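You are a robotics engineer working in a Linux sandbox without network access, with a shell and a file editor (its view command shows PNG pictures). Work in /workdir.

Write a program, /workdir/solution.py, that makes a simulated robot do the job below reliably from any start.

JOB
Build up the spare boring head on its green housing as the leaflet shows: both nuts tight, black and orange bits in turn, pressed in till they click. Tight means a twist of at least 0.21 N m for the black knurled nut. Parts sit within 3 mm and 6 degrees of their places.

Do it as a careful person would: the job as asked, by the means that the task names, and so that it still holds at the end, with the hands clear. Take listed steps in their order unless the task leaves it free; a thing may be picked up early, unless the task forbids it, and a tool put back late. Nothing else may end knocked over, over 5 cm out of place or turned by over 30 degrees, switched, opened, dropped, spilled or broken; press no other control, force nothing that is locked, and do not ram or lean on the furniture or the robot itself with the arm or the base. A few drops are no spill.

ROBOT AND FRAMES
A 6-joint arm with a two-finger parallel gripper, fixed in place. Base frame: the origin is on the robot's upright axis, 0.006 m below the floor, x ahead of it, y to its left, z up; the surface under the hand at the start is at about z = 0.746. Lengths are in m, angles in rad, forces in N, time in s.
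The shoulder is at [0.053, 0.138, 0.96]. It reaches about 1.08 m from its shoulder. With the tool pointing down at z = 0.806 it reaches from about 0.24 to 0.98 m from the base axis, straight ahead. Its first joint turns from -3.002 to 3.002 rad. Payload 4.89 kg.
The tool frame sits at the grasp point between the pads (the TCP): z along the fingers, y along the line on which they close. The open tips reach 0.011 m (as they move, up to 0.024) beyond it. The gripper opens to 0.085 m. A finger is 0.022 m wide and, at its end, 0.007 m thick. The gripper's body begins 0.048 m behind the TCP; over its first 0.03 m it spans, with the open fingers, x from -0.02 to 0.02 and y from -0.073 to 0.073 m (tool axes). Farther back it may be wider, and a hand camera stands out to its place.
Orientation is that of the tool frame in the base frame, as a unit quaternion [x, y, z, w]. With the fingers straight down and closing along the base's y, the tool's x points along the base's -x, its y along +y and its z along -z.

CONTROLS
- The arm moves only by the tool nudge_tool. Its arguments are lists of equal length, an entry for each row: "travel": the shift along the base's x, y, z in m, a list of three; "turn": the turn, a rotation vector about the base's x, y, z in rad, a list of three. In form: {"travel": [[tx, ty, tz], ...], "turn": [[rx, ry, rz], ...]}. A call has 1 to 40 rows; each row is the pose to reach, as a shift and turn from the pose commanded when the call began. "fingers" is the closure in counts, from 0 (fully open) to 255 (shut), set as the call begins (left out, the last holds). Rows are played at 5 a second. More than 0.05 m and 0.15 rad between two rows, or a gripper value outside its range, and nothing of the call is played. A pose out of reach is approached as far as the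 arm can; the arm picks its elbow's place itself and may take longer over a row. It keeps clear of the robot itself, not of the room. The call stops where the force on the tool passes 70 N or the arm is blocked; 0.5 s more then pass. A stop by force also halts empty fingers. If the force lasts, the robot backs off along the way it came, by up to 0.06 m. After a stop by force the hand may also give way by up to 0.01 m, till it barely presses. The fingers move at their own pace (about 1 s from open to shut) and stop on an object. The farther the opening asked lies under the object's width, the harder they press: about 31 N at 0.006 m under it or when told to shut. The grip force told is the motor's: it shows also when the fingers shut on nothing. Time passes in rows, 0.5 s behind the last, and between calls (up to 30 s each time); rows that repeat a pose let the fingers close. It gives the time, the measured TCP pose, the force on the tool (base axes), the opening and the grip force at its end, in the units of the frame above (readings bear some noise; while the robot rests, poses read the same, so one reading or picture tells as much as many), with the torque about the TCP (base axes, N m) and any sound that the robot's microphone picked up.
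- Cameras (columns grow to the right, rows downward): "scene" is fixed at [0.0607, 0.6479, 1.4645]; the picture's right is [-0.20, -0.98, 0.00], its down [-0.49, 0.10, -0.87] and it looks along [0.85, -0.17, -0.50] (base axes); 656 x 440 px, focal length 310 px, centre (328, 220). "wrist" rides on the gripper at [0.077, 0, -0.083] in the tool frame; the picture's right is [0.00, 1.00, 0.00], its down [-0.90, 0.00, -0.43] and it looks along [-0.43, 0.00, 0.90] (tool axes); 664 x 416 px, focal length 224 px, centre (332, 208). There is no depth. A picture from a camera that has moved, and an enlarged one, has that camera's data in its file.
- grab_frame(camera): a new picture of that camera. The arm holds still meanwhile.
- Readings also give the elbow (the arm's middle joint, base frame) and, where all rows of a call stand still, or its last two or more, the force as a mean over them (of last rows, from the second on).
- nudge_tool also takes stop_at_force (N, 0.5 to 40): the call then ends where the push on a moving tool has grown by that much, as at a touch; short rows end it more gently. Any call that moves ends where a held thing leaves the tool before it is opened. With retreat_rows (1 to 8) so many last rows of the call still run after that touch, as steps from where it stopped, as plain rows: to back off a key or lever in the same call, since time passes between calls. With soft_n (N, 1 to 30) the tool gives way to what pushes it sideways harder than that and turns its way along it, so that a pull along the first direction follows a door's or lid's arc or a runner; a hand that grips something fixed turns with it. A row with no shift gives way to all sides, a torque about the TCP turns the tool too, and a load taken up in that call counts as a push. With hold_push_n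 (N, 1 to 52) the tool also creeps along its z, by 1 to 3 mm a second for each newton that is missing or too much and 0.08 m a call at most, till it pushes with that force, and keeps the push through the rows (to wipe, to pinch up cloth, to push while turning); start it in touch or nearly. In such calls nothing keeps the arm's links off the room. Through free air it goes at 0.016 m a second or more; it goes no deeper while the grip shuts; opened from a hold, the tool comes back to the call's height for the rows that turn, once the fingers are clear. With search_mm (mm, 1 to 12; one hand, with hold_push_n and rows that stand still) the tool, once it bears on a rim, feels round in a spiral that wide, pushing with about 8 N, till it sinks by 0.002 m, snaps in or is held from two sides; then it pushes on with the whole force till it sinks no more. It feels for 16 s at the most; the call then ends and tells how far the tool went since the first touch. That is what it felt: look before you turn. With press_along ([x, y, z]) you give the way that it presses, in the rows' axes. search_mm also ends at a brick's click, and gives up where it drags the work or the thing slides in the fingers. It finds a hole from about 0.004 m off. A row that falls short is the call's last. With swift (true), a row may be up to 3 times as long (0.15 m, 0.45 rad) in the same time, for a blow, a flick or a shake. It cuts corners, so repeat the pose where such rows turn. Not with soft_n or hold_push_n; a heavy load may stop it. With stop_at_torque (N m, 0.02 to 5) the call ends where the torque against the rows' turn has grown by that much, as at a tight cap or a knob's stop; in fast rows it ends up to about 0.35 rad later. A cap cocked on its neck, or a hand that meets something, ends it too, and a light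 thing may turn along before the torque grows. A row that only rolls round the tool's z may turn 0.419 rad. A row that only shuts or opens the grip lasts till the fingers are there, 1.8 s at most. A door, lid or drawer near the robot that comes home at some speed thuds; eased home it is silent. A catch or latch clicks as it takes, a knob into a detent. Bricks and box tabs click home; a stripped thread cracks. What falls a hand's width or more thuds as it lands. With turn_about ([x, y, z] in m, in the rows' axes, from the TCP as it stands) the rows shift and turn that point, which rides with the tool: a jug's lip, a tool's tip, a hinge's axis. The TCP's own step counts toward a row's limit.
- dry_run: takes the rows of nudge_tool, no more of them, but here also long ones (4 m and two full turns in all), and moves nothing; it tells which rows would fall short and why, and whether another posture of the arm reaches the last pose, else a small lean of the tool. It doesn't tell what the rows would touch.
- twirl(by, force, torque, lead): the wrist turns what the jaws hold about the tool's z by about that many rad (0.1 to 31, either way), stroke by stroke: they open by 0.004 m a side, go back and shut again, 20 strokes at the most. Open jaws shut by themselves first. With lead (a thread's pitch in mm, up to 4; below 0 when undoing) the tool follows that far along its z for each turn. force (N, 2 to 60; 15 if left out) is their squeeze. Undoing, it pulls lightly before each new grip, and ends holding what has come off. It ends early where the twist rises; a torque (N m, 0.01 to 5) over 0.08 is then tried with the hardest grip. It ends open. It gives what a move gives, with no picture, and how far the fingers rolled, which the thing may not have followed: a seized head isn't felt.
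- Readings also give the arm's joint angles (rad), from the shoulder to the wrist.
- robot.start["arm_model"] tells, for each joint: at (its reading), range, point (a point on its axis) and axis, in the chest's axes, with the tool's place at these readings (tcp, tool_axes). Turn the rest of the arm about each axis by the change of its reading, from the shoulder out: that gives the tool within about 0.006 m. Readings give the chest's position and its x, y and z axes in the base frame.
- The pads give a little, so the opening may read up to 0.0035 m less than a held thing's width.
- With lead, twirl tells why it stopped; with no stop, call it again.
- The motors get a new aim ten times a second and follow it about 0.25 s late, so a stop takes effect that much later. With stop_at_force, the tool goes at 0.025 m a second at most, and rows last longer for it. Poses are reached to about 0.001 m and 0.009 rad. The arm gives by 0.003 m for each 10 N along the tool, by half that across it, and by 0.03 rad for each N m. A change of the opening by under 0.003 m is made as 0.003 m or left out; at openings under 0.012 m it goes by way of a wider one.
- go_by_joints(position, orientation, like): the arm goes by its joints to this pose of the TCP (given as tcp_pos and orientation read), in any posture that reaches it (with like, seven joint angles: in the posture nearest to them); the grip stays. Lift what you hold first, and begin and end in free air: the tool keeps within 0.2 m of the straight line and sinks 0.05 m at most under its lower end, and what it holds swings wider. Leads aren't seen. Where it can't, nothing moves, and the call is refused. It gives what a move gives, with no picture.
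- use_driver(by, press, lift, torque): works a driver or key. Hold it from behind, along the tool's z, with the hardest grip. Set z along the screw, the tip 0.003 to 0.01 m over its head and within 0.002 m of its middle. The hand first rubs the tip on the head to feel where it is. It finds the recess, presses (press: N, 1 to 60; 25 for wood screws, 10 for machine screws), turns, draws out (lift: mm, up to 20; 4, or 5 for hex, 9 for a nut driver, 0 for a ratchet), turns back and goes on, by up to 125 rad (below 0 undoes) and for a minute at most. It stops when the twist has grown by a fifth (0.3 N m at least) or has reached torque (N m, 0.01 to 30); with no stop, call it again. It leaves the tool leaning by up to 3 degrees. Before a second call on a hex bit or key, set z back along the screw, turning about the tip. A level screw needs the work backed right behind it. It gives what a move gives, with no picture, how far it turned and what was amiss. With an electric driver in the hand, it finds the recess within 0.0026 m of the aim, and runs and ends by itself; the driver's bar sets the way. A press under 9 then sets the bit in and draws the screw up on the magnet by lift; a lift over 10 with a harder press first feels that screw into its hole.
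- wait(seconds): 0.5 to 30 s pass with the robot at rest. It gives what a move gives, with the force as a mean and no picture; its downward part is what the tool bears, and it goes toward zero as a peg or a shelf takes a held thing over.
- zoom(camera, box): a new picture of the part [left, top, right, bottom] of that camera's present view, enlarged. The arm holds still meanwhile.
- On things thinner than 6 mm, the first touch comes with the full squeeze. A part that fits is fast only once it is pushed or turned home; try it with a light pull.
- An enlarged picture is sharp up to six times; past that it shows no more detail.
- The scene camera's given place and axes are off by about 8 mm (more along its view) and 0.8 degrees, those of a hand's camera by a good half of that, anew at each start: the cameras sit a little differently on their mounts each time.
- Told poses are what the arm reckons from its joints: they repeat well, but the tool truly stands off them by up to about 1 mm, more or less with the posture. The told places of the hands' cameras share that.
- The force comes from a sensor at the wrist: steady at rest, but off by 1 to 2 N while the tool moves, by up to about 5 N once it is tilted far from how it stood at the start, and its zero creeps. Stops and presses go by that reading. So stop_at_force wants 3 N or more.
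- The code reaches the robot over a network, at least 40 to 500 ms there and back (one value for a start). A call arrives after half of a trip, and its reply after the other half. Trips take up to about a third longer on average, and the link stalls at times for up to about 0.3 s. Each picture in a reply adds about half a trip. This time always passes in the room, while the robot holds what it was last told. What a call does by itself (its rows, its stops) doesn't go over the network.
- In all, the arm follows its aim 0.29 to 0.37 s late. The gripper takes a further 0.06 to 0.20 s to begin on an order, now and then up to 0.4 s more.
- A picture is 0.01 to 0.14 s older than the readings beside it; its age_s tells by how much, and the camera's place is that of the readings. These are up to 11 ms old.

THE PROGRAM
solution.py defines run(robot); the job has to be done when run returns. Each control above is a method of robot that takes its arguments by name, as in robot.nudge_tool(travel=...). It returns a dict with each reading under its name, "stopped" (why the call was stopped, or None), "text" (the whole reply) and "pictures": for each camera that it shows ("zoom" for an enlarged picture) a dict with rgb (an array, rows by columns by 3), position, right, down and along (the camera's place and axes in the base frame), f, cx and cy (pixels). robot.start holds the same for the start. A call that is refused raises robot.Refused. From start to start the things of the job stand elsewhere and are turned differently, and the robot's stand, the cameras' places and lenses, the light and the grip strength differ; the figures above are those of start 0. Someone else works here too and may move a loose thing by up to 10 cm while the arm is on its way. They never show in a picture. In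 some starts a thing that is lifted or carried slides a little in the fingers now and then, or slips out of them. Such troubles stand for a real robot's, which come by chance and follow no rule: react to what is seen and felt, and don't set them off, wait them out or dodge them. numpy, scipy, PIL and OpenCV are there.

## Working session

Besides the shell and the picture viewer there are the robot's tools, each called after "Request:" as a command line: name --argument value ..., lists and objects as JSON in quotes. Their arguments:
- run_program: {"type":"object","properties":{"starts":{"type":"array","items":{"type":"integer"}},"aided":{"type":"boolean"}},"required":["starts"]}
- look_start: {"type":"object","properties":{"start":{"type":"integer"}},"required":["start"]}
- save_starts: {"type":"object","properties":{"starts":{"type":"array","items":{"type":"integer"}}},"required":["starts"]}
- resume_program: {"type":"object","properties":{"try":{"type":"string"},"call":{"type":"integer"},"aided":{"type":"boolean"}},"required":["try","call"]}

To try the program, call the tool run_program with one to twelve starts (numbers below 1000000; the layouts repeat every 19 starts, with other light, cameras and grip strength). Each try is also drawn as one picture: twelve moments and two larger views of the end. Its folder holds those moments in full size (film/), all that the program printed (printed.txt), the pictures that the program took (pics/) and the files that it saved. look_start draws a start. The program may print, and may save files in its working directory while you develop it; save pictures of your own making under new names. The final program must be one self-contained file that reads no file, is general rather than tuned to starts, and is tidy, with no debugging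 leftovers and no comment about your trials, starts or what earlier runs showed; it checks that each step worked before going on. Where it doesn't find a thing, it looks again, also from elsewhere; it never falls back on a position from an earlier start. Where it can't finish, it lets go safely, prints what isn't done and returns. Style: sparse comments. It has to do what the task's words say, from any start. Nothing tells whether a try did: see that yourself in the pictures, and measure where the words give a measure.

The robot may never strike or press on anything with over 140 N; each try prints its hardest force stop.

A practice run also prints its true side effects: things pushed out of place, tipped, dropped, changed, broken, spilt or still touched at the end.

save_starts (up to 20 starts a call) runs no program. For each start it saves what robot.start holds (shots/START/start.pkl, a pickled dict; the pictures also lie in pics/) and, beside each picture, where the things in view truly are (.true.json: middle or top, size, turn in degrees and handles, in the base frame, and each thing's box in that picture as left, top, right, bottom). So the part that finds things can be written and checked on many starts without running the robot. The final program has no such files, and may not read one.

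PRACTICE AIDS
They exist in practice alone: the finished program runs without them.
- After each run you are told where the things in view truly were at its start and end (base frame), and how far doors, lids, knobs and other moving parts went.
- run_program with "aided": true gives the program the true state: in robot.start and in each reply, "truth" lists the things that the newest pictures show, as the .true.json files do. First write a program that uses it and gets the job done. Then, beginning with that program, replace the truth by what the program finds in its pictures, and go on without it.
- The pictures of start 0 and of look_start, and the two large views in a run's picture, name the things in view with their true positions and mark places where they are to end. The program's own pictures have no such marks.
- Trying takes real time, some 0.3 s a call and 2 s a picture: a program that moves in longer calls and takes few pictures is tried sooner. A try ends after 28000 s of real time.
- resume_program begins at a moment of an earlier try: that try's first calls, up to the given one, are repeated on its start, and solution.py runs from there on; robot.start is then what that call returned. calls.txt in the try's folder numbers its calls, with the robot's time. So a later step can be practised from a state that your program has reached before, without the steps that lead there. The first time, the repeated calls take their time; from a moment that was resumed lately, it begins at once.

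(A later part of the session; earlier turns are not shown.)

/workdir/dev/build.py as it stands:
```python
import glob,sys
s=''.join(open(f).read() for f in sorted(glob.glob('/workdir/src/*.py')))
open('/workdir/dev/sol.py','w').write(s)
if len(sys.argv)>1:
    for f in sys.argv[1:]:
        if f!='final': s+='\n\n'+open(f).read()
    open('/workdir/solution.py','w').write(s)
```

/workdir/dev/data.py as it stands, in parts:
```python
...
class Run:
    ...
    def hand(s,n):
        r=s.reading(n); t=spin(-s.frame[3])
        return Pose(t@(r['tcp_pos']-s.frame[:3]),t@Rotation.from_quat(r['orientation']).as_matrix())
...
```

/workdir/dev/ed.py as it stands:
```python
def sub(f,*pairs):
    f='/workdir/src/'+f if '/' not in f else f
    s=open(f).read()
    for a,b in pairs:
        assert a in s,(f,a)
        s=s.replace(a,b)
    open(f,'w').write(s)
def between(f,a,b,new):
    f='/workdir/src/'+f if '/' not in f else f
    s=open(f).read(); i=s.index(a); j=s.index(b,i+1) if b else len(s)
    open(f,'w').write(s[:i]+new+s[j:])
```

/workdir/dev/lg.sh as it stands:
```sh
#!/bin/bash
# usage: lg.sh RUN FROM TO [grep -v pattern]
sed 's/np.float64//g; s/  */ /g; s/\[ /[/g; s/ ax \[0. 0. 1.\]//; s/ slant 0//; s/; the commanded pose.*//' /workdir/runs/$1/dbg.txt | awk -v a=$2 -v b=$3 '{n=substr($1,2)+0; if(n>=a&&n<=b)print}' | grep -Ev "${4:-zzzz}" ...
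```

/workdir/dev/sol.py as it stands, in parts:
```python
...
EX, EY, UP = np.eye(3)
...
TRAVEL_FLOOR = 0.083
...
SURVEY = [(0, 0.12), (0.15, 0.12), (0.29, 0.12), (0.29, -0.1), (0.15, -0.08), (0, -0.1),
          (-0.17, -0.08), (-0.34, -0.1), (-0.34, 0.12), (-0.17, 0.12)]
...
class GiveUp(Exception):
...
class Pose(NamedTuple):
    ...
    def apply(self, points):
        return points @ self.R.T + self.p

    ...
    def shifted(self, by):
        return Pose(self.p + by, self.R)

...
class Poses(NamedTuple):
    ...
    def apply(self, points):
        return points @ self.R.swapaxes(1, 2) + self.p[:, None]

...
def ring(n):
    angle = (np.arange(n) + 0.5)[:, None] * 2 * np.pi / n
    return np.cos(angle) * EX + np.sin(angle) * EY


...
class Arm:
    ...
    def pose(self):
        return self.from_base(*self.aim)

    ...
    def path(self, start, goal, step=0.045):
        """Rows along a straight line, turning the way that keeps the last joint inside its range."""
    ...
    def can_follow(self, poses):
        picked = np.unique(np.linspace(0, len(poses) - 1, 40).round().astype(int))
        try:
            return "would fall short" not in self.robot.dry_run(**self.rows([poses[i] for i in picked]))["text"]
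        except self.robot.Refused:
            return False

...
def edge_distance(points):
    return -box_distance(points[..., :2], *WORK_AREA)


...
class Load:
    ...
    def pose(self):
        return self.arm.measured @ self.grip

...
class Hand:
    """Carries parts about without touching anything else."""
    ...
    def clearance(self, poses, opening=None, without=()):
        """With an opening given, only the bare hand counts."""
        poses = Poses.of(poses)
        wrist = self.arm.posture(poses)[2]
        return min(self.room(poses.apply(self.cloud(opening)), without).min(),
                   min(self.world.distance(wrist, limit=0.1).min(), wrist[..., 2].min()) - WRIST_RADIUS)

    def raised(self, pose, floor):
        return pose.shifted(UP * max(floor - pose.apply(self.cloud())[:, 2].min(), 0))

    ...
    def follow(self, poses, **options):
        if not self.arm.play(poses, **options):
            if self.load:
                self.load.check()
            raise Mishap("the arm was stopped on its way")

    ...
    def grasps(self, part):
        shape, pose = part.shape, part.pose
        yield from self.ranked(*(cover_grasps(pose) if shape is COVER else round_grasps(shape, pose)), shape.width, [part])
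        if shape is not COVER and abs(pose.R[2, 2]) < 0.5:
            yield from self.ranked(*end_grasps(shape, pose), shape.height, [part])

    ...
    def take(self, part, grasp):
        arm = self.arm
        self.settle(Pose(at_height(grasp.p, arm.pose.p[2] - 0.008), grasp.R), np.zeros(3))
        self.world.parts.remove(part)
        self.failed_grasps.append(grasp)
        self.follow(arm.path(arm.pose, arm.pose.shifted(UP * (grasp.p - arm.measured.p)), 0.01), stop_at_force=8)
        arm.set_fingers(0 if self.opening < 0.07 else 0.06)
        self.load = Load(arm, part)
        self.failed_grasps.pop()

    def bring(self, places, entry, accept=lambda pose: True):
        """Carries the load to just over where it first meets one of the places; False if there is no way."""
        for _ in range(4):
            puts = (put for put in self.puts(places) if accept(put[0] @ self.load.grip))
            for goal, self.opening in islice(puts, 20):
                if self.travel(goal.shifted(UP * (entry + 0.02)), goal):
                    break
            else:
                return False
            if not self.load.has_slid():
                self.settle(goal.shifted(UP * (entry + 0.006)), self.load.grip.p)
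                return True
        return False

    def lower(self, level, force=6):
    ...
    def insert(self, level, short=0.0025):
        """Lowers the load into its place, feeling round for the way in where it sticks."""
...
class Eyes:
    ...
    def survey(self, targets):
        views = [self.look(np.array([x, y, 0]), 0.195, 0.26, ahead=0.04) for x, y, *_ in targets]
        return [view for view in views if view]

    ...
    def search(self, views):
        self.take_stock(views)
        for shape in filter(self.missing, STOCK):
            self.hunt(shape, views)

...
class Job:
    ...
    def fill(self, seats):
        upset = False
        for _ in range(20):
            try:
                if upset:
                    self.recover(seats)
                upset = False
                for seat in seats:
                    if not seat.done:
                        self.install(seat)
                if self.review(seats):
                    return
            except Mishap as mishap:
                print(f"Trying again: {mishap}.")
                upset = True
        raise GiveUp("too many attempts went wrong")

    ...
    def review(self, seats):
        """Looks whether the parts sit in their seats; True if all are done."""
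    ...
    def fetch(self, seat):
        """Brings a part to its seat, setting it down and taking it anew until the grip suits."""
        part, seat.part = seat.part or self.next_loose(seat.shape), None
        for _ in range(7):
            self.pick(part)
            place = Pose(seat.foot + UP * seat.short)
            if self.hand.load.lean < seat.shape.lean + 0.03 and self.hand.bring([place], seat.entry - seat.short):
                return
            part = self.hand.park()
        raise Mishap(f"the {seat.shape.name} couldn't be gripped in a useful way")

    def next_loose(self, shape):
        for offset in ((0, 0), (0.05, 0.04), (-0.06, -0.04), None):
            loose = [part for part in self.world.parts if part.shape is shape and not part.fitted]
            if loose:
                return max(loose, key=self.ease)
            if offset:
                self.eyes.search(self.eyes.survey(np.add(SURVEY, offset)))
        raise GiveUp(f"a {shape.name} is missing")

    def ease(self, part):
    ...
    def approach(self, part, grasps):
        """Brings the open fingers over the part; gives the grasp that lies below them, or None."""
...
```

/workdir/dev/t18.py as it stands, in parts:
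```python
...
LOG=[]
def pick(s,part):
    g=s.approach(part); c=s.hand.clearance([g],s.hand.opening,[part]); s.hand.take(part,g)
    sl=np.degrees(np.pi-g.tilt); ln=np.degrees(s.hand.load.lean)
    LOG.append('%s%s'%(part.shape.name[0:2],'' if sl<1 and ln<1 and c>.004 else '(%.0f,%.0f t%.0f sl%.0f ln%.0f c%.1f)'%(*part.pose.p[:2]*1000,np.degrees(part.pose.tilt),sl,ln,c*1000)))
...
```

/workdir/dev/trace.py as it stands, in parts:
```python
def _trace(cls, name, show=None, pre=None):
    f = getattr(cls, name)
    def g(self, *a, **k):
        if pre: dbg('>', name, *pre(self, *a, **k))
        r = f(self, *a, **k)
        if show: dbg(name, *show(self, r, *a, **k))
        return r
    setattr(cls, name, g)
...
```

```bash
cd /workdir && cat > /tmp/e1.py <<'EOF'
import sys; sys.path.insert(0,'dev')
from ed import sub, between
sub('src/50_hand.py',
("""        self.failed_grasps.pop()
""", """        self.failed_grasps.pop()
        self.leave_edge()

    def leave_edge(self):
        \"\"\"Near the bench's edge, lifts the load on a slant away from it.\"\"\"
        arm, middle = self.arm, self.load.pose.apply(self.load.shape.middle)
        shifts = np.concatenate([ring(16) * length for length in (0.03, 0.055, 0.08)])
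        gains = np.minimum(edge_distance(middle + shifts), 0.11) - edge_distance(middle)
        useful = np.argsort(-gains, kind="stable")[:np.sum(gains > 0.02)]
        for shift, lift in product(shifts[useful], (0.012, 0.035)):
            low = arm.pose.shifted(UP * lift)
            high = self.raised(low.shifted(shift), TRAVEL_FLOOR)
            if self.clearance(arm.path(low, high, 0.008)) > 0.01 and arm.can_follow([low, high]):
                self.follow(arm.path(arm.pose, low, 0.03))
                return self.follow(arm.path(low, high, 0.03))
"""))
sub('src/70_job.py',
("""                for seat in seats:
                    if not seat.done:
""", """                for seat in seats:
                    if not self.supply(seat):
                        self.review(seats)
                        self.seek(seat)
                    if not seat.done:
"""),
("part, seat.part = seat.part or self.next_loose(seat.shape), None", "part, seat.part = max(self.supply(seat), key=self.ease), None"),
("""    def next_loose(self, shape):
        for offset in ((0, 0), (0.05, 0.04), (-0.06, -0.04), None):
            loose = [part for part in self.world.parts if part.shape is shape and not part.fitted]
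            if loose:
                return max(loose, key=self.ease)
            if offset:
                self.eyes.search(self.eyes.survey(np.add(SURVEY, offset)))
        raise GiveUp(f"a {shape.name} is missing")
""", """    def supply(self, seat):
        \"\"\"The known parts that could fill the seat.\"\"\"
        if seat.part:
            return [seat.part]
        return [part for part in self.world.parts if part.shape is seat.shape and not part.fitted]

    def seek(self, seat):
        for offset in ((0, 0), (0.05, 0.04), (-0.06, -0.04)):
            if not self.supply(seat):
                self.eyes.search(self.eyes.survey(np.add(SURVEY, offset)))
        if not self.supply(seat):
            raise GiveUp(f"one {seat.shape.name} is missing")
"""))
EOF
python3 /tmp/e1.py; python3 dev/build.py; cat dev/t18.py; cat dev/trace.py; cat dev/drop.py; grep -n "next_loose" -r dev/*.py | grep -v sol.py
```

```text
# whole-job planning with a pretend arm
import sys; sys.path.insert(0,'/workdir/dev')
from data import *
import time
W=pickle.load(open('dev/worlds.pkl','rb')); N={s.name:s for s in STOCK}
Load.find_marks=lambda s:(0,0); Load.check=lambda s:s.arm.reply.update(width=s.width); Load.has_slid=lambda s:False
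def lower(s,level,force=6):
    s.arm.shift(UP*(level+(.003 if force==4 else 0)-s.load.pose.p[2])); return 0
Hand.lower=lower
LOG=[]
def pick(s,part):
    g=s.approach(part); c=s.hand.clearance([g],s.hand.opening,[part]); s.hand.take(part,g)
    sl=np.degrees(np.pi-g.tilt); ln=np.degrees(s.hand.load.lean)
    LOG.append('%s%s'%(part.shape.name[0:2],'' if sl<1 and ln<1 and c>.004 else '(%.0f,%.0f t%.0f sl%.0f ln%.0f c%.1f)'%(*part.pose.p[:2]*1000,np.degrees(part.pose.tilt),sl,ln,c*1000)))
Job.pick=pick
def make(k):
    sol.Arm=lambda robot: FakeArm(W[k][0])
    j=Job(None); j.world.leaflet=Pose(*W[k][1]); j.world.parts=[Part(N[n],Pose(*p)) for n,p in W[k][2]]
    j.eyes.survey=lambda t:[]; j.eyes.search=lambda v:None
    return j
def do(j,seat):
    j.fetch(seat); j.hand.insert(seat.foot[2]+seat.short); j.leave(seat); seat.part.pose=Pose(seat.foot); j.hand.rise(seat.foot[2]+seat.shape.height+.01)
if __name__=='__main__':
  for k in (map(int,sys.argv[1:]) if sys.argv[1:] else W):
    j=make(k); t=time.time(); LOG.clear()
    for seats in j.steps:
        for seat in seats:
            try: do(j,seat)
            except (GiveUp,Mishap) as e: LOG.append('!!'+str(e)); j.hand.load=None
    print(k,'%.0fs'%(time.time()-t),' '.join(LOG),flush=True)
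def _trace(cls, name, show=None, pre=None):
    f = getattr(cls, name)
    def g(self, *a, **k):
        if pre: dbg('>', name, *pre(self, *a, **k))
        r = f(self, *a, **k)
        if show: dbg(name, *show(self, r, *a, **k))
        return r
    setattr(cls, name, g)
def _hp(p):
    if p is None: return 'None'
    l, y = lean_and_yaw(p.R)
    return '(%s yaw %.0f slant %.0f)' % (np.round(p.p * 1000, 1), np.degrees(y), np.degrees(np.linalg.norm(l)))
def _stock(e):
    _REC.note('world', parts=[(p.shape.name, tuple(p.pose), p.fitted) for p in e.world.parts], leaflet=tuple(e.world.leaflet))
    return [{s.name: e.missing(s) for s in STOCK if e.missing(s)}]
def _cal(s, r): _REC.note('cal', frame=s.arm.frame, mount=s.arm.mount); return s.arm.frame, s.arm.mount * 1000
_trace(Eyes, 'calibrate', _cal)
_trace(Eyes, 'take_stock', lambda s, r, v: ['missing'] + _stock(s))
_trace(Eyes, 'inspect', lambda s, r, sh, m: (sh.name, m, round(_ANY[-1], 2), r or 'nothing', *_stock(s)))
_trace(Eyes, 'heights', lambda s, r, seats: [None if p is None else np.round((p.p - q.foot) * 1000, 1) for p, q in zip(r, seats)] + [np.round(_RATES[-len(seats):], 2)])
def _pk(s, p): _stock(s.eyes); return p.shape.name, p.pose
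_trace(Job, 'pick', pre=_pk)
def _tk(s, r, p, g):
    _REC.note('take', shape=p.shape.name, pose=tuple(p.pose), grip=tuple(s.load.grip))
    return round(_RATES[-1], 2), np.round(p.pose.p * 1000, 1), _hp(g), 'clear', round(s.clearance([g], s.opening) * 1000, 1), 'w', s.arm.width, 'grip', np.round(s.load.grip.p * 1000, 1), 'lean %.0f' % np.degrees(s.load.lean)
_trace(Hand, 'take', _tk)
def _sl(s, r):
    (a, _), (b, g) = r
    return ('%.2f %.2f' % (a, b), len(s.marks)) + (('SLID', np.round((g.p - s.grip.p) * 1000, 1), round(np.degrees(rotvec(g.R @ s.grip.R.T)[1]), 1)) if b > max(a + .1, .2) else ())
_trace(Load, 'likeness', _sl)
_trace(Hand, 'settle', lambda s, r, g, pt: (_hp(g), np.round((s.arm.measured.apply(pt) - g.apply(pt)) * 1000, 1)))
_trace(Hand, 'lower', lambda s, r, level, force=6: (force, 'left %.1f' % (r * 1000), np.round(s.load.pose.p * 1000, 1), np.round(s.arm.force, 1)))
_trace(Hand, 'park', lambda s, r: (r.pose,))
_trace(Job, 'bears_twist', lambda s, r: (r, [(e[2]['ft_torque'][2], e[2]['joint angles'][-1]) for e in _REC.events[-8:] if e[0] != 'note']))
_trace(Job, 'recover', pre=lambda s, seats: ('MISHAP', _WHY[-1], _hp(s.arm.pose), s.arm.width))
_WHY = []
Mishap.__init__ = lambda s, why: _WHY.append(why)
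_trace(Eyes, 'confirm', lambda s, r, p: (r, np.round(_RATES[-2:], 2)))
_trace(Job, 'ease_home', lambda s, r, seat: ([round((e[2]['tcp_pos'][2] - s.arm.frame[2]) * 1000, 1) for e in _REC.events[-9:] if e[0] != 'note'],))
_RATES = []
_rate = rate
def rate(*a):
    _RATES.append(float(_rate(*a))); return _RATES[-1]
_ANY = [0]
_fit_anyhow = fit_anyhow
def fit_anyhow(*a):
    r = _fit_anyhow(*a); _ANY.append(float(r[0])); return r
# development only: lets parts fall to practise the recovery
DROP = {'spindle': .05, 'cover': 0, 'nut': .15, 'bush': .25, 'black bit': .6, 'orange bit': .6}
_rng = np.random.default_rng()
_follow, _take0 = Hand.follow, Hand.take
def _take1(s, part, grasp):
    _take0(s, part, grasp)
    s.leg = 0; s.drop_at = int(_rng.random() < .7) if _rng.random() < DROP[part.shape.name] and part.pose.tilt < .01 and not getattr(s, 'dropped', 0) else -1
    s.dropped = 0
def _follow1(s, poses, **o):
    if s.load:
        s.leg += 1
        if s.leg - 1 == s.drop_at:
            _follow(s, poses[:1 + _rng.integers(len(poses))] if s.drop_at else poses, **o)
            dbg('DROPPING', s.load.shape.name, s.load.pose); s.dropped = 1
            s.arm.play([s.arm.pose.shifted(np.r_[_rng.normal(0, .002, 2), 0]) for _ in range(4)], fingers=int(255 * (1 - (s.load.shape.width + .004) / FULLY_OPEN)))
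            s.arm.set_fingers(0); s.load.check()
    return _follow(s, poses, **o)
Hand.follow, Hand.take = _follow1, _take1
BUDGET = 4000
dev/exp4.py:19:            MODE[0] = 'slant'; part = s.next_loose(shape); s.pick(part); assert s.hand.lay_down(1, False); part = s.hand.release(); s.hand.rise()
```

```bash
cd /workdir && python3 - <<'EOF'
import sys; sys.path.insert(0,'dev')
from ed import sub
sub('dev/t18.py',("def pick(s,part):\n    g=s.approach(part);","_le=Hand.leave_edge\ndef le(s):\n    a=edge_distance(s.load.pose.apply(s.load.shape.middle)); _le(s); b=edge_distance(s.load.pose.apply(s.load.shape.middle))\n    if a<.09: LOG.append('<%.0f>%.0f>'%(a*1000,b*1000))\nHand.leave_edge=le\ndef pick(s,part):\n    g=s.approach(part,s.hand.grasps(part));"))
open('dev/trace.py','a').write("_trace(Hand, 'leave_edge', pre=lambda s: (s.load.shape.name, np.round(s.load.pose.p * 1000, 1)))\n")
EOF
time python3 dev/t18.py 2>&1 | cut -c1-330
```

```text
0 10s sp sp sp sp(-291,83 t0 sl15 ln15 c18.0) sp(-369,94 t0 sl22 ln22 c18.0) co nu nu <31>110> bu <80>110> bu bu bu bu bl or bl or bl
1 7s sp <90>115> sp(-329,-135 t0 sl8 ln8 c18.0) sp(-94,124 t0 sl8 ln8 c18.0) sp(-287,-29 t0 sl8 ln8 c18.0) sp(-316,50 t0 sl30 ln30 c18.0) co <31>110> nu nu <66>112> bu bu bu bu bu bl or bl or bl
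2 5s sp sp sp sp(-264,171 t0 sl30 ln30 c18.0) sp(-353,154 t0 sl38 ln38 c18.0) co nu(-334,39 t0 sl15 ln15 c18.0) nu nu(-427,-68 t0 sl15 ln15 c18.0) nu <57>124> bu bu <50>116> bu <85>114> bu bu bl or bl or bl
3 5s sp sp sp(-345,50 t0 sl8 ln8 c18.0) sp(-237,153 t0 sl15 ln15 c18.0) sp(-314,114 t0 sl15 ln15 c18.0) co <88>113> nu nu bu <61>115> bu <51>118> bu bu bu bl or bl or bl
4 6s <36>114> sp sp sp sp sp co nu nu(-324,132 t0 sl15 ln15 c18.0) nu <52>118> bu bu bu bu bu bl or bl or bl
5 7s <44>110> sp sp sp sp sp co nu nu <57>111> bu bu bu bu bu bl or bl or bl
6 6s sp sp sp(-390,-7 t0 sl8 ln8 c18.0) sp(-330,65 t0 sl8 ln8 c18.0) sp(-244,162 t0 sl8 ln8 c18.0) co nu nu <51>129> bu bu <48>114> bu bu bu bl or bl or bl
7 8s sp sp <66>112> sp sp sp co <33>111> nu nu <48>126> bu <56>110> bu <81>111> bu bu bu bl or bl or bl
8 8s sp <51>117> sp sp sp sp co nu nu <47>100> bu <51>117> bu bu <31>109> bu bu(155,-63 t0 sl0 ln0 c3.9) bl or bl or bl
Traceback (most recent call last):
  File "/workdir/dev/t18.py", line 33, in <module>
    try: do(j,seat)
         ~~^^^^^^^^
  File "/workdir/dev/t18.py", line 27, in do
    j.fetch(seat); j.hand.insert(seat.foot[2]+seat.short); j.leave(seat); seat.part.pose=Pose(seat.foot); j.hand.rise(seat.foot[2]+seat.shape.height+.01)
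    ~~~~~~~^^^^^^
  File "/workdir/dev/sol.py", line 1535, in fetch
    part, seat.part = max(self.supply(seat), key=self.ease), None
                      ~~~^^^^^^^^^^^^^^^^^^^^^^^^^^^^^^^^^^
ValueError: max() iterable argument is empty
real	1m6.032s
user	1m55.266s
sys	0m3.185s
```

```bash
cd /workdir && sed -i 's/    j.fetch(seat); j.hand.insert/    j.seek(seat); j.fetch(seat); j.hand.insert/' dev/t18.py && python3 dev/t18.py 9 10 11 12 13 14 15 16 17 18 2>&1 | cut -c1-330; python3 dev/build.py dev/rec.py dev/trace.py
```

```text
9 11s sp sp sp sp !!one spindle is missing co <51>118> nu nu <52>119> bu(293,-173 t0 sl8 ln8 c15.1) bu <58>111> bu bu bu bu bl or bl or bl
10 6s <32>110> sp sp sp sp sp(-297,122 t0 sl15 ln15 c18.0) co nu nu <35>91> bu bu <25>103> bu bu bu bl or bl or bl
11 7s sp sp <45>112> sp sp sp co nu(-371,76 t0 sl8 ln8 c18.0) nu nu(-312,165 t0 sl15 ln15 c18.0) nu bu bu <85>114> bu bu bu bl or bl or bl
12 6s <57>111> sp(-313,-168 t0 sl15 ln15 c18.0) sp(-379,-110 t0 sl8 ln8 c18.0) sp sp sp co nu nu bu <25>103> bu <41>120> bu bu <31>110> bu(347,101 t0 sl8 ln8 c18.0) bu bl or bl or bl
13 7s <25>103> sp sp sp sp sp co <41>120> nu nu bu bu bu bu bu bl or bl or bl
14 7s sp sp sp sp sp co nu nu <58>112> bu <67>112> bu <89>114> bu bu bu bl or bl or bl
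15 6s sp sp sp sp !!one spindle is missing co nu nu(-101,148 t0 sl8 ln8 c18.0) nu <52>99> bu <60>114> bu bu bu bu bl or bl or bl
Traceback (most recent call last):
  File "/workdir/dev/t18.py", line 30, in <module>
    j=make(k); t=time.time(); LOG.clear()
  File "/workdir/dev/t18.py", line 23, in make
    j=Job(None); j.world.leaflet=Pose(*W[k][1]); j.world.parts=[Part(N[n],Pose(*p)) for n,p in W[k][2]]
  File "/workdir/dev/sol.py", line 1443, in __init__
    self.arm, self.world = Arm(robot), World()
                           ~~~^^^^^^^
  File "/workdir/dev/t18.py", line 22, in <lambda>
    sol.Arm=lambda robot: FakeArm(W[k][0])
                                  ~^^^
KeyError: 16
```

Request:
run_program --starts '[110,111,112,113,114,115]'

```text
start 110: the program ran to its end; ended at 1499 s after 1139 calls; force stops 0; side effects: none; picture: runs/020_start110/film.png
truly, at the start (base frame, m): geared spindle middle [0.538, 0.657, 0.78], turned 178.0 degrees; geared spindle middle [0.665, 0.535, 0.768], turned -147.0 degrees; geared spindle middle [0.827, 0.404, 0.78], turned 172.0 degrees; geared spindle middle [0.783, 0.298, 0.78], turned -164.0 degrees; geared spindle middle [0.778, 0.458, 0.78], turned -174.0 degrees; head cover middle [0.563, 0.364, 0.766], turned -86.0 degrees; bronze bush middle [0.708, 0.056, 0.754], turned -15.0 degrees; bronze bush middle [0.548, 0.036, 0.754], turned 151.0 degrees; bronze bush middle [0.851, 0.24, 0.754], turned 142.0 degrees; bronze bush middle [0.633, 0.352, 0.754], turned -148.0 degrees; bronze bush middle [0.786, 0.243, 0.754], turned 51.0 degrees; black knurled nut middle [0.57, 0.74, 0.753], turned 122.0 degrees; black knurled nut middle [0.833, 0.486, 0.753], turned -156.0 degrees; black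 boring bit middle [0.593, 0.156, 0.787], turned -86.0 degrees; orange boring bit middle [0.737, 0.167, 0.787], turned -86.0 degrees; black boring bit middle [0.641, 0.16, 0.787], turned -86.0 degrees
truly, at the end (base frame, m): geared spindle middle [0.696, 0.342, 0.8], turned 153.0 degrees; geared spindle middle [0.688, 0.438, 0.8], turned -115.0 degrees; geared spindle middle [0.69, 0.406, 0.8], turned 177.0 degrees; geared spindle middle [0.698, 0.311, 0.8], turned -159.0 degrees; geared spindle middle [0.693, 0.374, 0.8], turned 177.0 degrees; head cover middle [0.693, 0.374, 0.802], turned -86.0 degrees; bronze bush middle [0.708, 0.056, 0.754], turned -15.0 degrees; bronze bush middle [0.548, 0.036, 0.754], turned 151.0 degrees; bronze bush middle [0.851, 0.24, 0.754], turned 142.0 degrees; bronze bush middle [0.633, 0.352, 0.754], turned -148.0 degrees; bronze bush middle [0.786, 0.243, 0.754], turned 51.0 degrees; black knurled nut middle [0.685, 0.486, 0.815], turned 94.0 degrees; black knurled nut middle [0.78, 0.365, 0.753], turned -23.0 degrees; black boring bit middle [0.593, 0.156, 0.787], turned -86.0 degrees; orange boring bit middle [0.737, 0.167, 0.787], turned -86.0 degrees; black boring bit middle [0.641, 0.16, 0.787], turned -86.0 degrees
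Trying again: the nut isn't properly in the fingers.
Trying again: the hand can't get at the nut.
Trying again: the hand can't get at the nut.
Trying again: the hand can't get at the nut.
Trying again: the hand can't get at the nut.
Trying again: the hand can't get at the nut.
Trying again: the hand can't get at the nut.
Trying again: the hand can't get at the nut.
Trying again: the hand can't get at the nut.
Trying again: the hand can't get at the nut.
Trying again: the hand can't get at the nut.
Trying again: the hand can't get at the nut.
Trying again: the hand can't get at the nut.
Trying again: the hand can't get at the nut.
Trying again: the hand can't get at the nut.
Trying again: the hand can't get at the nut.
Trying again: the hand can't get at the nut.
Trying again: the hand can't get at the nut.
Trying again: the hand can't get at the nut.
Trying again: the hand can't get at the nut.
Stopping: too many attempts went wrong.
Not fitted: 1 x nut, 5 x bush, 3 x black bit, 2 x orange bit
/workdir/runs/020_start110 calls 1139 time 1498.5 cpu 75

start 111: the program ran to its end; ended at 1310 s after 846 calls; force stops 0; side effects: none; picture: runs/020_start111/film.png
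truly, at the start (base frame, m): geared spindle middle [0.394, 0.236, 0.769], turned 147.0 degrees; geared spindle middle [0.773, 0.44, 0.769], turned -20.0 degrees; geared spindle middle [0.725, 0.216, 0.769], turned -121.0 degrees; geared spindle middle [0.765, 0.368, 0.769], turned 123.0 degrees; geared spindle middle [0.687, 0.312, 0.769], turned -4.0 degrees; head cover middle [0.461, 0.219, 0.755], turned -92.0 degrees; bronze bush middle [0.684, -0.084, 0.743], turned 18.0 degrees; bronze bush middle [0.391, 0.086, 0.743], turned -136.0 degrees; bronze bush middle [0.508, 0.055, 0.743], turned -105.0 degrees; bronze bush middle [0.403, -0.015, 0.743], turned 36.0 degrees; bronze bush middle [0.517, -0.106, 0.743], turned -96.0 degrees; black knurled nut middle [0.601, 0.555, 0.742], turned 71.0 degrees; black knurled nut middle [0.578, 0.491, 0.742], turned 131.0 degrees; black boring bit middle [0.467, 0.009, 0.776], turned -92.0 degrees; orange boring bit middle [0.61, 0.003, 0.776], turned -92.0 degrees; black boring bit middle [0.515, 0.007, 0.776], turned -92.0 degrees
truly, at the end (base frame, m): geared spindle middle [0.588, 0.15, 0.789], turned 133.0 degrees; geared spindle middle [0.594, 0.278, 0.789], turned -33.0 degrees; geared spindle middle [0.59, 0.182, 0.789], turned -175.0 degrees; geared spindle middle [0.593, 0.246, 0.789], turned 113.0 degrees; geared spindle middle [0.592, 0.214, 0.789], turned -14.0 degrees; head cover middle [0.591, 0.214, 0.791], turned -93.0 degrees; bronze bush middle [0.589, 0.15, 0.795], turned 42.0 degrees; bronze bush middle [0.594, 0.278, 0.795], turned -62.0 degrees; bronze bush middle [0.591, 0.214, 0.795], turned -50.0 degrees; bronze bush middle [0.593, 0.246, 0.795], turned 135.0 degrees; bronze bush middle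 [0.59, 0.182, 0.795], turned 39.0 degrees; black knurled nut middle [0.587, 0.102, 0.804], turned 19.0 degrees; black knurled nut middle [0.596, 0.326, 0.804], turned 102.0 degrees; black boring bit middle [0.594, 0.278, 0.843], turned -62.0 degrees; orange boring bit middle [0.593, 0.246, 0.843], turned -32.0 degrees; black boring bit middle [0.592, 0.214, 0.843], turned -62.0 degrees
Trying again: the bush isn't properly in the fingers.
Trying again: the black bit isn't properly in the fingers.
The boring head is built up.
/workdir/runs/020_start111 calls 846 time 1310.1 cpu 31

start 112: the program ran to its end; ended at 1246 s after 762 calls; force stops 0; side effects: none; picture: runs/020_start112/film.png
truly, at the start (base frame, m): geared spindle middle [0.542, 0.714, 0.771], turned 109.0 degrees; geared spindle middle [0.415, 0.455, 0.771], turned 121.0 degrees; geared spindle middle [0.645, 0.465, 0.771], turned -50.0 degrees; geared spindle middle [0.502, 0.604, 0.771], turned 45.0 degrees; geared spindle middle [0.621, 0.635, 0.771], turned 62.0 degrees; head cover middle [0.482, 0.306, 0.757], turned -90.0 degrees; bronze bush middle [0.663, 0.022, 0.746], turned 162.0 degrees; bronze bush middle [0.68, 0.246, 0.746], turned -161.0 degrees; bronze bush middle [0.712, 0.149, 0.746], turned -47.0 degrees; bronze bush middle [0.662, -0.042, 0.746], turned 41.0 degrees; bronze bush middle [0.737, 0.357, 0.746], turned -142.0 degrees; black knurled nut middle [0.545, 0.462, 0.745], turned -40.0 degrees; black knurled nut middle [0.756, 0.582, 0.745], turned 43.0 degrees; black boring bit middle [0.495, 0.096, 0.778], turned -90.0 degrees; orange boring bit middle [0.639, 0.096, 0.778], turned -90.0 degrees; black boring bit middle [0.543, 0.096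, 0.778], turned -90.0 degrees
truly, at the end (base frame, m): geared spindle middle [0.612, 0.37, 0.791], turned 84.0 degrees; geared spindle middle [0.612, 0.242, 0.791], turned 96.0 degrees; geared spindle middle [0.611, 0.274, 0.791], turned -15.0 degrees; geared spindle middle [0.611, 0.306, 0.791], turned 14.0 degrees; geared spindle middle [0.612, 0.338, 0.791], turned 38.0 degrees; head cover middle [0.612, 0.306, 0.793], turned -90.0 degrees; bronze bush middle [0.612, 0.37, 0.798], turned -116.0 degrees; bronze bush middle [0.611, 0.306, 0.798], turned -52.0 degrees; bronze bush middle [0.611, 0.274, 0.798], turned -30.0 degrees; bronze bush middle [0.612, 0.338, 0.798], turned 64.0 degrees; bronze bush middle [0.611, 0.242, 0.798], turned -150.0 degrees; black knurled nut middle [0.611, 0.194, 0.807], turned -76.0 degrees; black knurled nut middle [0.612, 0.418, 0.807], turned 31.0 degrees; black boring bit middle [0.612, 0.37, 0.845], turned -71.0 degrees; orange boring bit middle [0.612, 0.338, 0.845], turned -30.0 degrees; black boring bit middle [0.611, 0.306, 0.845], turned -71.0 degrees
The boring head is built up.
/workdir/runs/020_start112 calls 762 time 1246.0 cpu 29

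start 113: the program ran to its end; ended at 1719 s after 964 calls; force stops 0; side effects: none; picture: runs/020_start113/film.png
truly, at the start (base frame, m): geared spindle middle [0.516, 0.6, 0.771], turned -144.0 degrees; geared spindle middle [0.348, 0.203, 0.771], turned -59.0 degrees; geared spindle middle [0.64, 0.54, 0.771], turned 117.0 degrees; geared spindle middle [0.474, 0.133, 0.771], turned -125.0 degrees; geared spindle middle [0.629, 0.357, 0.771], turned -105.0 degrees; head cover middle [0.411, 0.224, 0.757], turned -90.0 degrees; bronze bush middle [0.643, 0.158, 0.745], turned 105.0 degrees; bronze bush middle [0.764, -0.049, 0.745], turned 71.0 degrees; bronze bush middle [0.605, -0.08, 0.745], turned 128.0 degrees; bronze bush middle [0.416, -0.049, 0.745], turned -177.0 degrees; bronze bush middle [0.686, 0.02, 0.745], turned 77.0 degrees; black knurled nut middle [0.55, 0.535, 0.745], turned -100.0 degrees; black knurled nut middle [0.458, 0.536, 0.745], turned 33.0 degrees; black boring bit middle [0.424, 0.014, 0.778], turned -90.0 degrees; orange boring bit middle [0.568, 0.014, 0.778], turned -90.0 degrees; black boring bit middle [0.472, 0.014, 0.778], turned -90.0 degrees
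truly, at the end (base frame, m): geared spindle middle [0.541, 0.256, 0.791], turned -174.0 degrees; geared spindle middle [0.54, 0.16, 0.791], turned -64.0 degrees; geared spindle middle [0.541, 0.288, 0.791], turned -84.0 degrees; geared spindle middle [0.541, 0.192, 0.791], turned -157.0 degrees; geared spindle middle [0.541, 0.224, 0.791], turned -114.0 degrees; head cover middle [0.541, 0.225, 0.793], turned -90.0 degrees; bronze bush middle [0.541, 0.256, 0.798], turned 131.0 degrees; bronze bush middle [0.54, 0.16, 0.798], turned 139.0 degrees; bronze bush middle [0.541, 0.289, 0.798], turned -138.0 degrees; bronze bush middle [0.54, 0.224, 0.798], turned -131.0 degrees; bronze bush middle [0.541, 0.192, 0.798], turned 148.0 degrees; black knurled nut middle [0.541, 0.112, 0.807], turned -175.0 degrees; black knurled nut middle [0.541, 0.336, 0.807], turned 10.0 degrees; black boring bit middle [0.541, 0.288, 0.845], turned -60.0 degrees; orange boring bit middle [0.541, 0.256, 0.845], turned -30.0 degrees; black boring bit middle [0.541, 0.224, 0.845], turned -60.0 degrees
Trying again: the spindle isn't properly in the fingers.
Trying again: the nut isn't properly in the fingers.
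The boring head is built up.
/workdir/runs/020_start113 calls 964 time 1718.4 cpu 58

start 114: the program ran to its end; ended at 1255 s after 751 calls; force stops 0; side effects: none; picture: runs/020_start114/film.png
truly, at the start (base frame, m): geared spindle middle [0.767, 0.613, 0.773], turned -112.0 degrees; geared spindle middle [0.777, 0.353, 0.773], turned -75.0 degrees; geared spindle middle [0.627, 0.448, 0.773], turned -87.0 degrees; geared spindle middle [0.782, 0.689, 0.773], turned -92.0 degrees; geared spindle middle [0.684, 0.579, 0.773], turned 43.0 degrees; head cover middle [0.543, 0.33, 0.759], turned -92.0 degrees; bronze bush middle [0.819, 0.07, 0.747], turned 64.0 degrees; bronze bush middle [0.478, 0.298, 0.747], turned -97.0 degrees; bronze bush middle [0.65, 0.028, 0.747], turned 51.0 degrees; bronze bush middle [0.605, 0.26, 0.747], turned 92.0 degrees; bronze bush middle [0.769, 0.179, 0.747], turned -158.0 degrees; black knurled nut middle [0.583, 0.717, 0.746], turned 152.0 degrees; black knurled nut middle [0.781, 0.472, 0.746], turned -73.0 degrees; black boring bit middle [0.549, 0.12, 0.78], turned -92.0 degrees; orange boring bit middle [0.693, 0.115, 0.78], turned -92.0 degrees; black boring bit middle [0.597, 0.118, 0.78], turned -92.0 degrees
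truly, at the end (base frame, m): geared spindle middle [0.674, 0.358, 0.793], turned 171.0 degrees; geared spindle middle [0.672, 0.293, 0.793], turned -130.0 degrees; geared spindle middle [0.671, 0.261, 0.793], turned -102.0 degrees; geared spindle middle [0.675, 0.389, 0.793], turned -42.0 degrees; geared spindle middle [0.673, 0.325, 0.793], turned 23.0 degrees; head cover middle [0.673, 0.325, 0.795], turned -92.0 degrees; bronze bush middle [0.671, 0.261, 0.8], turned 139.0 degrees; bronze bush middle [0.675, 0.389, 0.8], turned -32.0 degrees; bronze bush middle [0.674, 0.358, 0.8], turned 140.0 degrees; bronze bush middle [0.673, 0.325, 0.8], turned 157.0 degrees; bronze bush middle [0.672, 0.293, 0.8], turned -141.0 degrees; black knurled nut middle [0.669, 0.213, 0.808], turned 89.0 degrees; black knurled nut middle [0.677, 0.437, 0.808], turned -73.0 degrees; black boring bit middle [0.675, 0.389, 0.847], turned -74.0 degrees; orange boring bit middle [0.674, 0.358, 0.847], turned -43.0 degrees; black boring bit middle [0.673, 0.325, 0.847], turned -73.0 degrees
The boring head is built up.
/workdir/runs/020_start114 calls 751 time 1255.0 cpu 29

start 115: the program ran to its end; ended at 1137 s after 703 calls; force stops 0; side effects: none; picture: runs/020_start115/film.png
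truly, at the start (base frame, m): geared spindle middle [0.621, 0.449, 0.783], turned -81.0 degrees; geared spindle middle [0.813, 0.541, 0.783], turned 16.0 degrees; geared spindle middle [0.647, 0.723, 0.783], turned -128.0 degrees; geared spindle middle [0.723, 0.757, 0.783], turned 130.0 degrees; geared spindle middle [0.538, 0.758, 0.783], turned 74.0 degrees; head cover middle [0.566, 0.429, 0.769], turned -86.0 degrees; bronze bush middle [0.817, 0.307, 0.757], turned -153.0 degrees; bronze bush middle [0.647, 0.39, 0.757], turned -166.0 degrees; bronze bush middle [0.651, 0.307, 0.757], turned 50.0 degrees; bronze bush middle [0.792, 0.133, 0.757], turned 171.0 degrees; bronze bush middle [0.777, 0.373, 0.757], turned -79.0 degrees; black knurled nut middle [0.491, 0.586, 0.756], turned -175.0 degrees; black knurled nut middle [0.817, 0.437, 0.756], turned -167.0 degrees; black boring bit middle [0.596, 0.221, 0.79], turned -86.0 degrees; orange boring bit middle [0.74, 0.232, 0.79], turned -86.0 degrees; black boring bit middle [0.644, 0.224, 0.79], turned -86.0 degrees
truly, at the end (base frame, m): geared spindle middle [0.701, 0.375, 0.803], turned -85.0 degrees; geared spindle middle [0.696, 0.439, 0.803], turned 48.0 degrees; geared spindle middle [0.693, 0.471, 0.803], turned -88.0 degrees; geared spindle middle [0.691, 0.503, 0.803], turned 150.0 degrees; geared spindle middle [0.698, 0.407, 0.803], turned -1.0 degrees; head cover middle [0.696, 0.439, 0.805], turned -86.0 degrees; bronze bush middle [0.696, 0.439, 0.81], turned -139.0 degrees; bronze bush middle [0.698, 0.407, 0.81], turned 120.0 degrees; bronze bush middle [0.701, 0.375, 0.81], turned 125.0 degrees; bronze bush middle [0.691, 0.503, 0.81], turned -133.0 degrees; bronze bush middle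 [0.693, 0.471, 0.81], turned -24.0 degrees; black knurled nut middle [0.687, 0.551, 0.818], turned 172.0 degrees; black knurled nut middle [0.704, 0.327, 0.818], turned -168.0 degrees; black boring bit middle [0.691, 0.503, 0.857], turned -66.0 degrees; orange boring bit middle [0.693, 0.471, 0.857], turned -38.0 degrees; black boring bit middle [0.696, 0.439, 0.857], turned -67.0 degrees
The boring head is built up.
/workdir/runs/020_start115 calls 703 time 1137.3 cpu 29
```

```bash
cd /workdir && bash dev/lg.sh 020_start110 300 480 | head -70
```

```text
[303 389s] > leave_edge nut [-373.7 -94.6 0. ]
[303 389s] take 0.33 [-374. -95. 0.] ([-374. -95. 27.8] yaw 140) clear 18.0 w 0.0276 grip [0.1 0. 28.4] lean 0
[309 396s] likeness 0.65 0.65 917
[313 401s] settle ([-112. -0. 108.4] yaw 120) [-0.1 0.3 0. ]
[315 404s] lower 6 left 7.7 [-112.1 0.2 69.7] [-0.4 0.5 0.2]
[320 570s] STOPPED the twist at the wrist rose to the torque asked for
[327 579s] bears_twist True [(0.01, 0.192), (-0.02, 0.195), (-0.02, 0.195), (-0.06, 0.194), (0.25, 0.194), (0.07, 0.197), (0.27, 0.199), (-0.03, 0.208)]
[328 580s] > pick nut ([-100.6 148.2 0. ])
[333 584s] confirm ([-100.6 148. 0. ]) [0.91 0.37]
[337 589s] settle ([-100.3 146.4 99. ] yaw 100 slant 7) [0.2 0.1 -0.5]
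[342 597s] > leave_edge nut [-100.7 148. 0. ]
[342 597s] take 0.37 [-100.6 148. 0. ] ([-100.3 146.4 29. ] yaw 100 slant 7) clear 18.0 w 0.0276 grip [2.3 -0. 29.5] lean 8
[349 604s] likeness 0.82 0.82 946
[353 609s] settle ([20. 128.3 40.6] yaw 90 slant 8) [0.1 0.3 -0.4]
[355 612s] lower 4 left 3.1 [20.2 130.4 0.1] [-0. -0.6 0.3]
[357 615s] park ([20.2 130.4 0.1] ax [0.001 0.003 1. ])
[357 615s] > pick nut ([20.2 130.4 0.1] ax [0.001 0.003 1. ])
[362 619s] confirm ([19.9 130.5 0. ]) [0.95 0.39]
[366 623s] settle ([19.9 130.5 97.5] yaw 90) [0.1 -0.8 -0.2]
[371 631s] > leave_edge nut [20.1 130.5 0. ]
[371 631s] take 0.39 [19.9 130.5 0. ] ([19.9 130.5 27.8] yaw 90) clear 18.0 w 0.0276 grip [-0.4 0. 27.7] lean 0
[373 634s] STOPPED stopped in row 4: the held thing left the tool
[374 635s] > recover MISHAP the nut isn't properly in the fingers ([19.9 130.4 135.6] yaw 90) 0.0
[389 651s] take_stock missing {}
[389 651s] > pick nut ([15.7 85.8 0. ])
[394 657s] confirm ([16. 85.8 17. ] ax [0. 0. -1.]) [0.68 0.91]
[399 664s] confirm ([15.9 85.8 0. ]) [0.89 0.9 ]
[404 670s] confirm ([15.8 85.7 17. ] ax [0. 0. -1.]) [0.65 0.88]
[409 675s] confirm ([15.7 86. 0. ]) [0.9 0.96]
[414 681s] confirm ([15.8 85.5 17. ] ax [0. 0. -1.]) [0.67 0.9 ]
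[414 681s] > recover MISHAP the hand can't get at the nut ([15.7 86. 105.7] yaw 60) 0.0391
[429 696s] take_stock missing {}
[429 696s] > pick nut ([15.8 85.6 0. ])
[434 702s] confirm ([15.7 85.8 17. ] ax [0. 0. -1.]) [0.68 0.92]
[439 709s] confirm ([15.7 86. 0. ]) [0.9 0.94]
[444 716s] confirm ([16. 85.8 17. ] ax [0. 0. -1.]) [0.66 0.89]
[449 721s] confirm ([15.5 85.8 0. ]) [0.86 0.89]
[454 727s] confirm ([15.9 85.8 17. ] ax [0. 0. -1.]) [0.68 0.91]
[454 727s] > recover MISHAP the hand can't get at the nut ([15.5 85.8 105.5] yaw 60) 0.0395
[469 743s] take_stock missing {}
[469 743s] > pick nut ([15.5 85.6 0. ])
[474 749s] confirm ([15.6 85.7 17. ] ax [0. 0. -1.]) [0.61 0.9 ]
[479 756s] confirm ([15.8 85.8 0. ]) [0.88 0.93]
```

```bash
cd /workdir && cat dev/data.py; cat src/35_fit.py; ls runs/020_start110/pics | grep png | awk -F_ '$1>=388 && $1<=450' | tr '\n' ' '
```

```text
import sys,glob,pickle,subprocess
subprocess.run(['python3','/workdir/dev/build.py'])
sys.path.insert(0,'/workdir/dev')
from sol import *
import sol
np.set_printoptions(suppress=True,linewidth=200)
def load_events(path):
    ev = pickle.load(open(path, 'rb'))
    for e in ev:
        if e[0] != 'note':
            for p in e[2]['pictures'].values(): p['rgb'] = cv2.imdecode(p['rgb'], cv2.IMREAD_COLOR)
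    return ev
class D:
    def __init__(s,d):
        s.d=d; ev=load_events(d+'/events.pkl'); s.ev=ev; s.survey=[]; s.close=[]; s.all={}
        for e in ev:
            if e[0]=='note':
                if e[1]=='cal': s.frame,s.mount=e[2]['frame'],e[2]['mount']
                if e[1]=='survey': s.survey.append(View(pic,s.frame,s.mount))
                if e[1]=='close': s.close.append((View(pic,s.frame,s.mount),e[2]['t']))
                if e[1]=='truth': s.T=e[2]['T']
            else:
                for t in e[2].get('truth') or []: s.all[t['name'],tuple(t['centre'])]=t
                for p in e[2]['pictures'].values(): pic=p
    def loc(s,t): return rot(-UP*s.frame[3])@(np.array(t['centre'])-s.frame[:3])
DIRS=sorted(glob.glob('/workdir/runs/009_*')+glob.glob('/workdir/runs/010_*'),key=lambda d:int(d.split('start')[1]))
def save(ims,out,cols,scale=1):
    ims=[cv2.resize(np.clip(i,0,255).astype(np.uint8),None,fx=scale,fy=scale,interpolation=cv2.INTER_AREA) for i in ims]
    h=max(i.shape[0] for i in ims);w=max(i.shape[1] for i in ims)
    W=np.zeros((h*((len(ims)+cols-1)//cols),w*cols,3),np.uint8)
    for k,i in enumerate(ims):
        if i.ndim==2: i=i[...,None]
        W[k//cols*h:k//cols*h+i.shape[0],k%cols*w:k%cols*w+i.shape[1]]=i
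    cv2.imwrite('/workdir/'+out,W[...,::-1])
SH={'spindle':SPINDLE,'nut':NUT,'bush':BUSH,'black bor':BLACK_BIT,'orange':ORANGE_BIT,'cover':COVER}
def shape_of(t): return [v for k,v in SH.items() if k in t['name']][0]
def draw(view,items,im=None,k=1):
    im=cv2.resize(view.rgb.astype(np.uint8),None,fx=k,fy=k,interpolation=cv2.INTER_CUBIC) if im is None else im
    for it in items:
        sh,pose=it[:2]; col=it[2] if len(it)>2 else (255,0,255)
        pts,px,n=seen_outline(sh,pose,view)
        for p,f in zip(px,view.read(view.free,px)):
            if f>.5: cv2.circle(im,tuple((((p+.5)*k-.5)*16).astype(int).tolist()),16,col,-1,cv2.LINE_AA,4)
    return im
def label(im,s): cv2.putText(im,s,(3,14),0,.5,(255,255,0),1); return im
class Run:
    """Pictures of a recorded try by call number."""
    def __init__(s,d):
        s.ev=[];s.notes=[]
        for e in pickle.load(open(d+'/events.pkl','rb')):
            if e[0]=='note':
                s.notes.append((len(s.ev)-1,e[1],e[2]))
                if e[1]=='cal': s.frame,s.mount=e[2]['frame'],e[2]['mount']
            else: s.ev.append(e)
    def reading(s,n):
        while s.ev[n][0]=='dry_run' or 'tcp_pos' not in s.ev[n][2]: n-=1
        return s.ev[n][2]
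    def hand(s,n):
        r=s.reading(n); t=spin(-s.frame[3])
        return Pose(t@(r['tcp_pos']-s.frame[:3]),t@Rotation.from_quat(r['orientation']).as_matrix())
    def view(s,n):
        p=next(iter(s.ev[n][2]['pictures'].values())); p=dict(p,rgb=cv2.imdecode(p['rgb'],1))
        v=View(p,s.frame,s.mount).hide_fingers(s.hand(n),s.reading(n)['width']); v.n=n
        return v
    def views(s,lo,hi): return [s.view(n) for n in range(lo,min(hi+1,len(s.ev))) if s.ev[n][0] in('zoom','grab_frame')]
class FakeArm(Arm):
    """An arm that only pretends, for planning tests."""
    def __init__(s,frame):
        s.frame=frame; s.mount=np.zeros(6); s.heard=[]; s.reply={'chest position':np.array([0,0,.96]),'width':.03}; s.aim=s.to_base(Pose(np.array([0,-.05,.2]),tool(1.57)))
    measured=property(lambda s:s.pose)
    def can_follow(s,poses): return True
    def play(s,poses,**o): s.aim=s.to_base(poses[-1]); return True
    def set_fingers(s,w): s.reply['width']=w
NAMES={s.name:s for s in STOCK}
def unpack(x):
    p,frame,mount,hand,w=x
    return View(dict(p,rgb=cv2.imdecode(p['rgb'],1)),frame,mount).hide_fingers(Pose(*hand),w)
def world_of(w):
    world=World(); world.leaflet=Pose(*w['leaflet']); world.parts=[Part(NAMES[n],Pose(*p),f) for n,p,f in w['parts']]; return world

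SLIDING = np.eye(6)[:2]
FREE = np.eye(6)


def seen_outline(shape, pose, view):
    """The outline's points, their pixels and the edges' normals in the picture."""
    points, tangents = shape.outline(pose.local(view.eye))
    points = pose.apply(points)
    pixels = view.project(points)
    along = unit(view.project(points + 1e-4 * tangents @ pose.R.T) - pixels)
    return points, pixels, along[:, ::-1] * (1, -1)


def match(shape, pose, views, grain=0.0003, shifts=np.zeros((1, 3))):
    """How well the outline lies on edges of the pictures (about 1 for a true pose), for each shift."""
    middle = pose.apply(shape.middle)
    total, seen = 0.0, 0.0
    for view in views:
        _, pixels, normals = seen_outline(shape, pose, view)
        nx, ny = normals.T
        centre = view.project(middle)
        growth = 1 / (1 + shifts @ view.axes[:, 2] * view.scale(middle) / view.f)
        moved = view.project(middle + shifts)[:, None] + (pixels - centre) * growth[:, None, None]
        free = view.read(view.free, moved)
        edges = view.read(view.edges(grain * view.scale(middle)), moved)
        total += ((edges[..., 0] * (nx ** 2 - ny ** 2) + edges[..., 1] * 2 * nx * ny) * free).mean(1)
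        seen += free.mean(1)
    return total / np.maximum(seen, 0.25 + 0.35 * len(views)) / shape.clarity


def tint(shape, pose, views):
    """The share of the part's skin that has its colour."""
    total, seen = 0.0, 1e-6
    for view in views:
        points = pose.apply(shape.skin(pose.local(view.eye)))
        free = view.shows(points)
        total, seen = total + view.sample(view.colours[shape.colour], points) @ free, seen + free.sum()
    return total / seen


def refine(shape, pose, views, freedom, reaches=(3, 2, 1.2, 0.8, 0.5, 0.5)):
    """Pulls the outline onto the nearest edges. The rows of freedom are the allowed shifts and turns."""
    steps = np.linspace(-1.5, 1.5, 25)
    twists = freedom * np.repeat([1, 1 / shape.size], 3)
    for reach in reaches:
        middle = pose.apply(shape.middle)
        rows, offsets, weights = [], [], []
        for view in views:
            points, pixels, normals = seen_outline(shape, pose, view)
            scale = view.scale(middle)
            half = max(reach * MM * scale, 2)
            profile = view.read(view.root, pixels[:, None] + normals[:, None] * steps[:, None] * half)
            slope = ndimage.gaussian_filter1d(profile, max(1.0, 6 / half), axis=1, order=1)
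            pull = (slope ** 2).sum(-1) * np.exp(-1.5 * steps ** 2) + 1e-9
            offsets.append(pull ** 2 @ steps / (pull ** 2).sum(1) * half / scale)
            weights.append(view.read(view.free, pixels) * pull.max(1) / (pull.max(1) + 0.01) * reach * MM * scale / half)
            moved = points + 1e-5 * (twists[:, None, :3] + np.cross(twists[:, None, 3:], points - middle))
            rows.append(((view.project(moved) - pixels) * normals).sum(-1).T / scale / 1e-5)
        rows, offsets, weights = map(np.concatenate, (rows, offsets, weights))
        change = np.zeros(len(twists))
        for tolerance in (1.0, 0.5, 0.3, 0.3):
            w = weights / (1 + ((offsets - rows @ change) / (tolerance * reach * MM)) ** 2)
            change = np.linalg.solve(rows.T * w @ rows + 0.02 * np.eye(len(twists)), rows.T @ (w * offsets))
        twist = change @ twists
        R = rot(twist[3:]) @ pose.R
        pose = Pose(middle + twist[:3] - R @ shape.middle, R)
    return pose

391_zoom.png 404_zoom.png 413_zoom.png 424_zoom.png 428_zoom.png 432_zoom.png 437_zoom.png 442_zoom.png 448_zoom.png 
```

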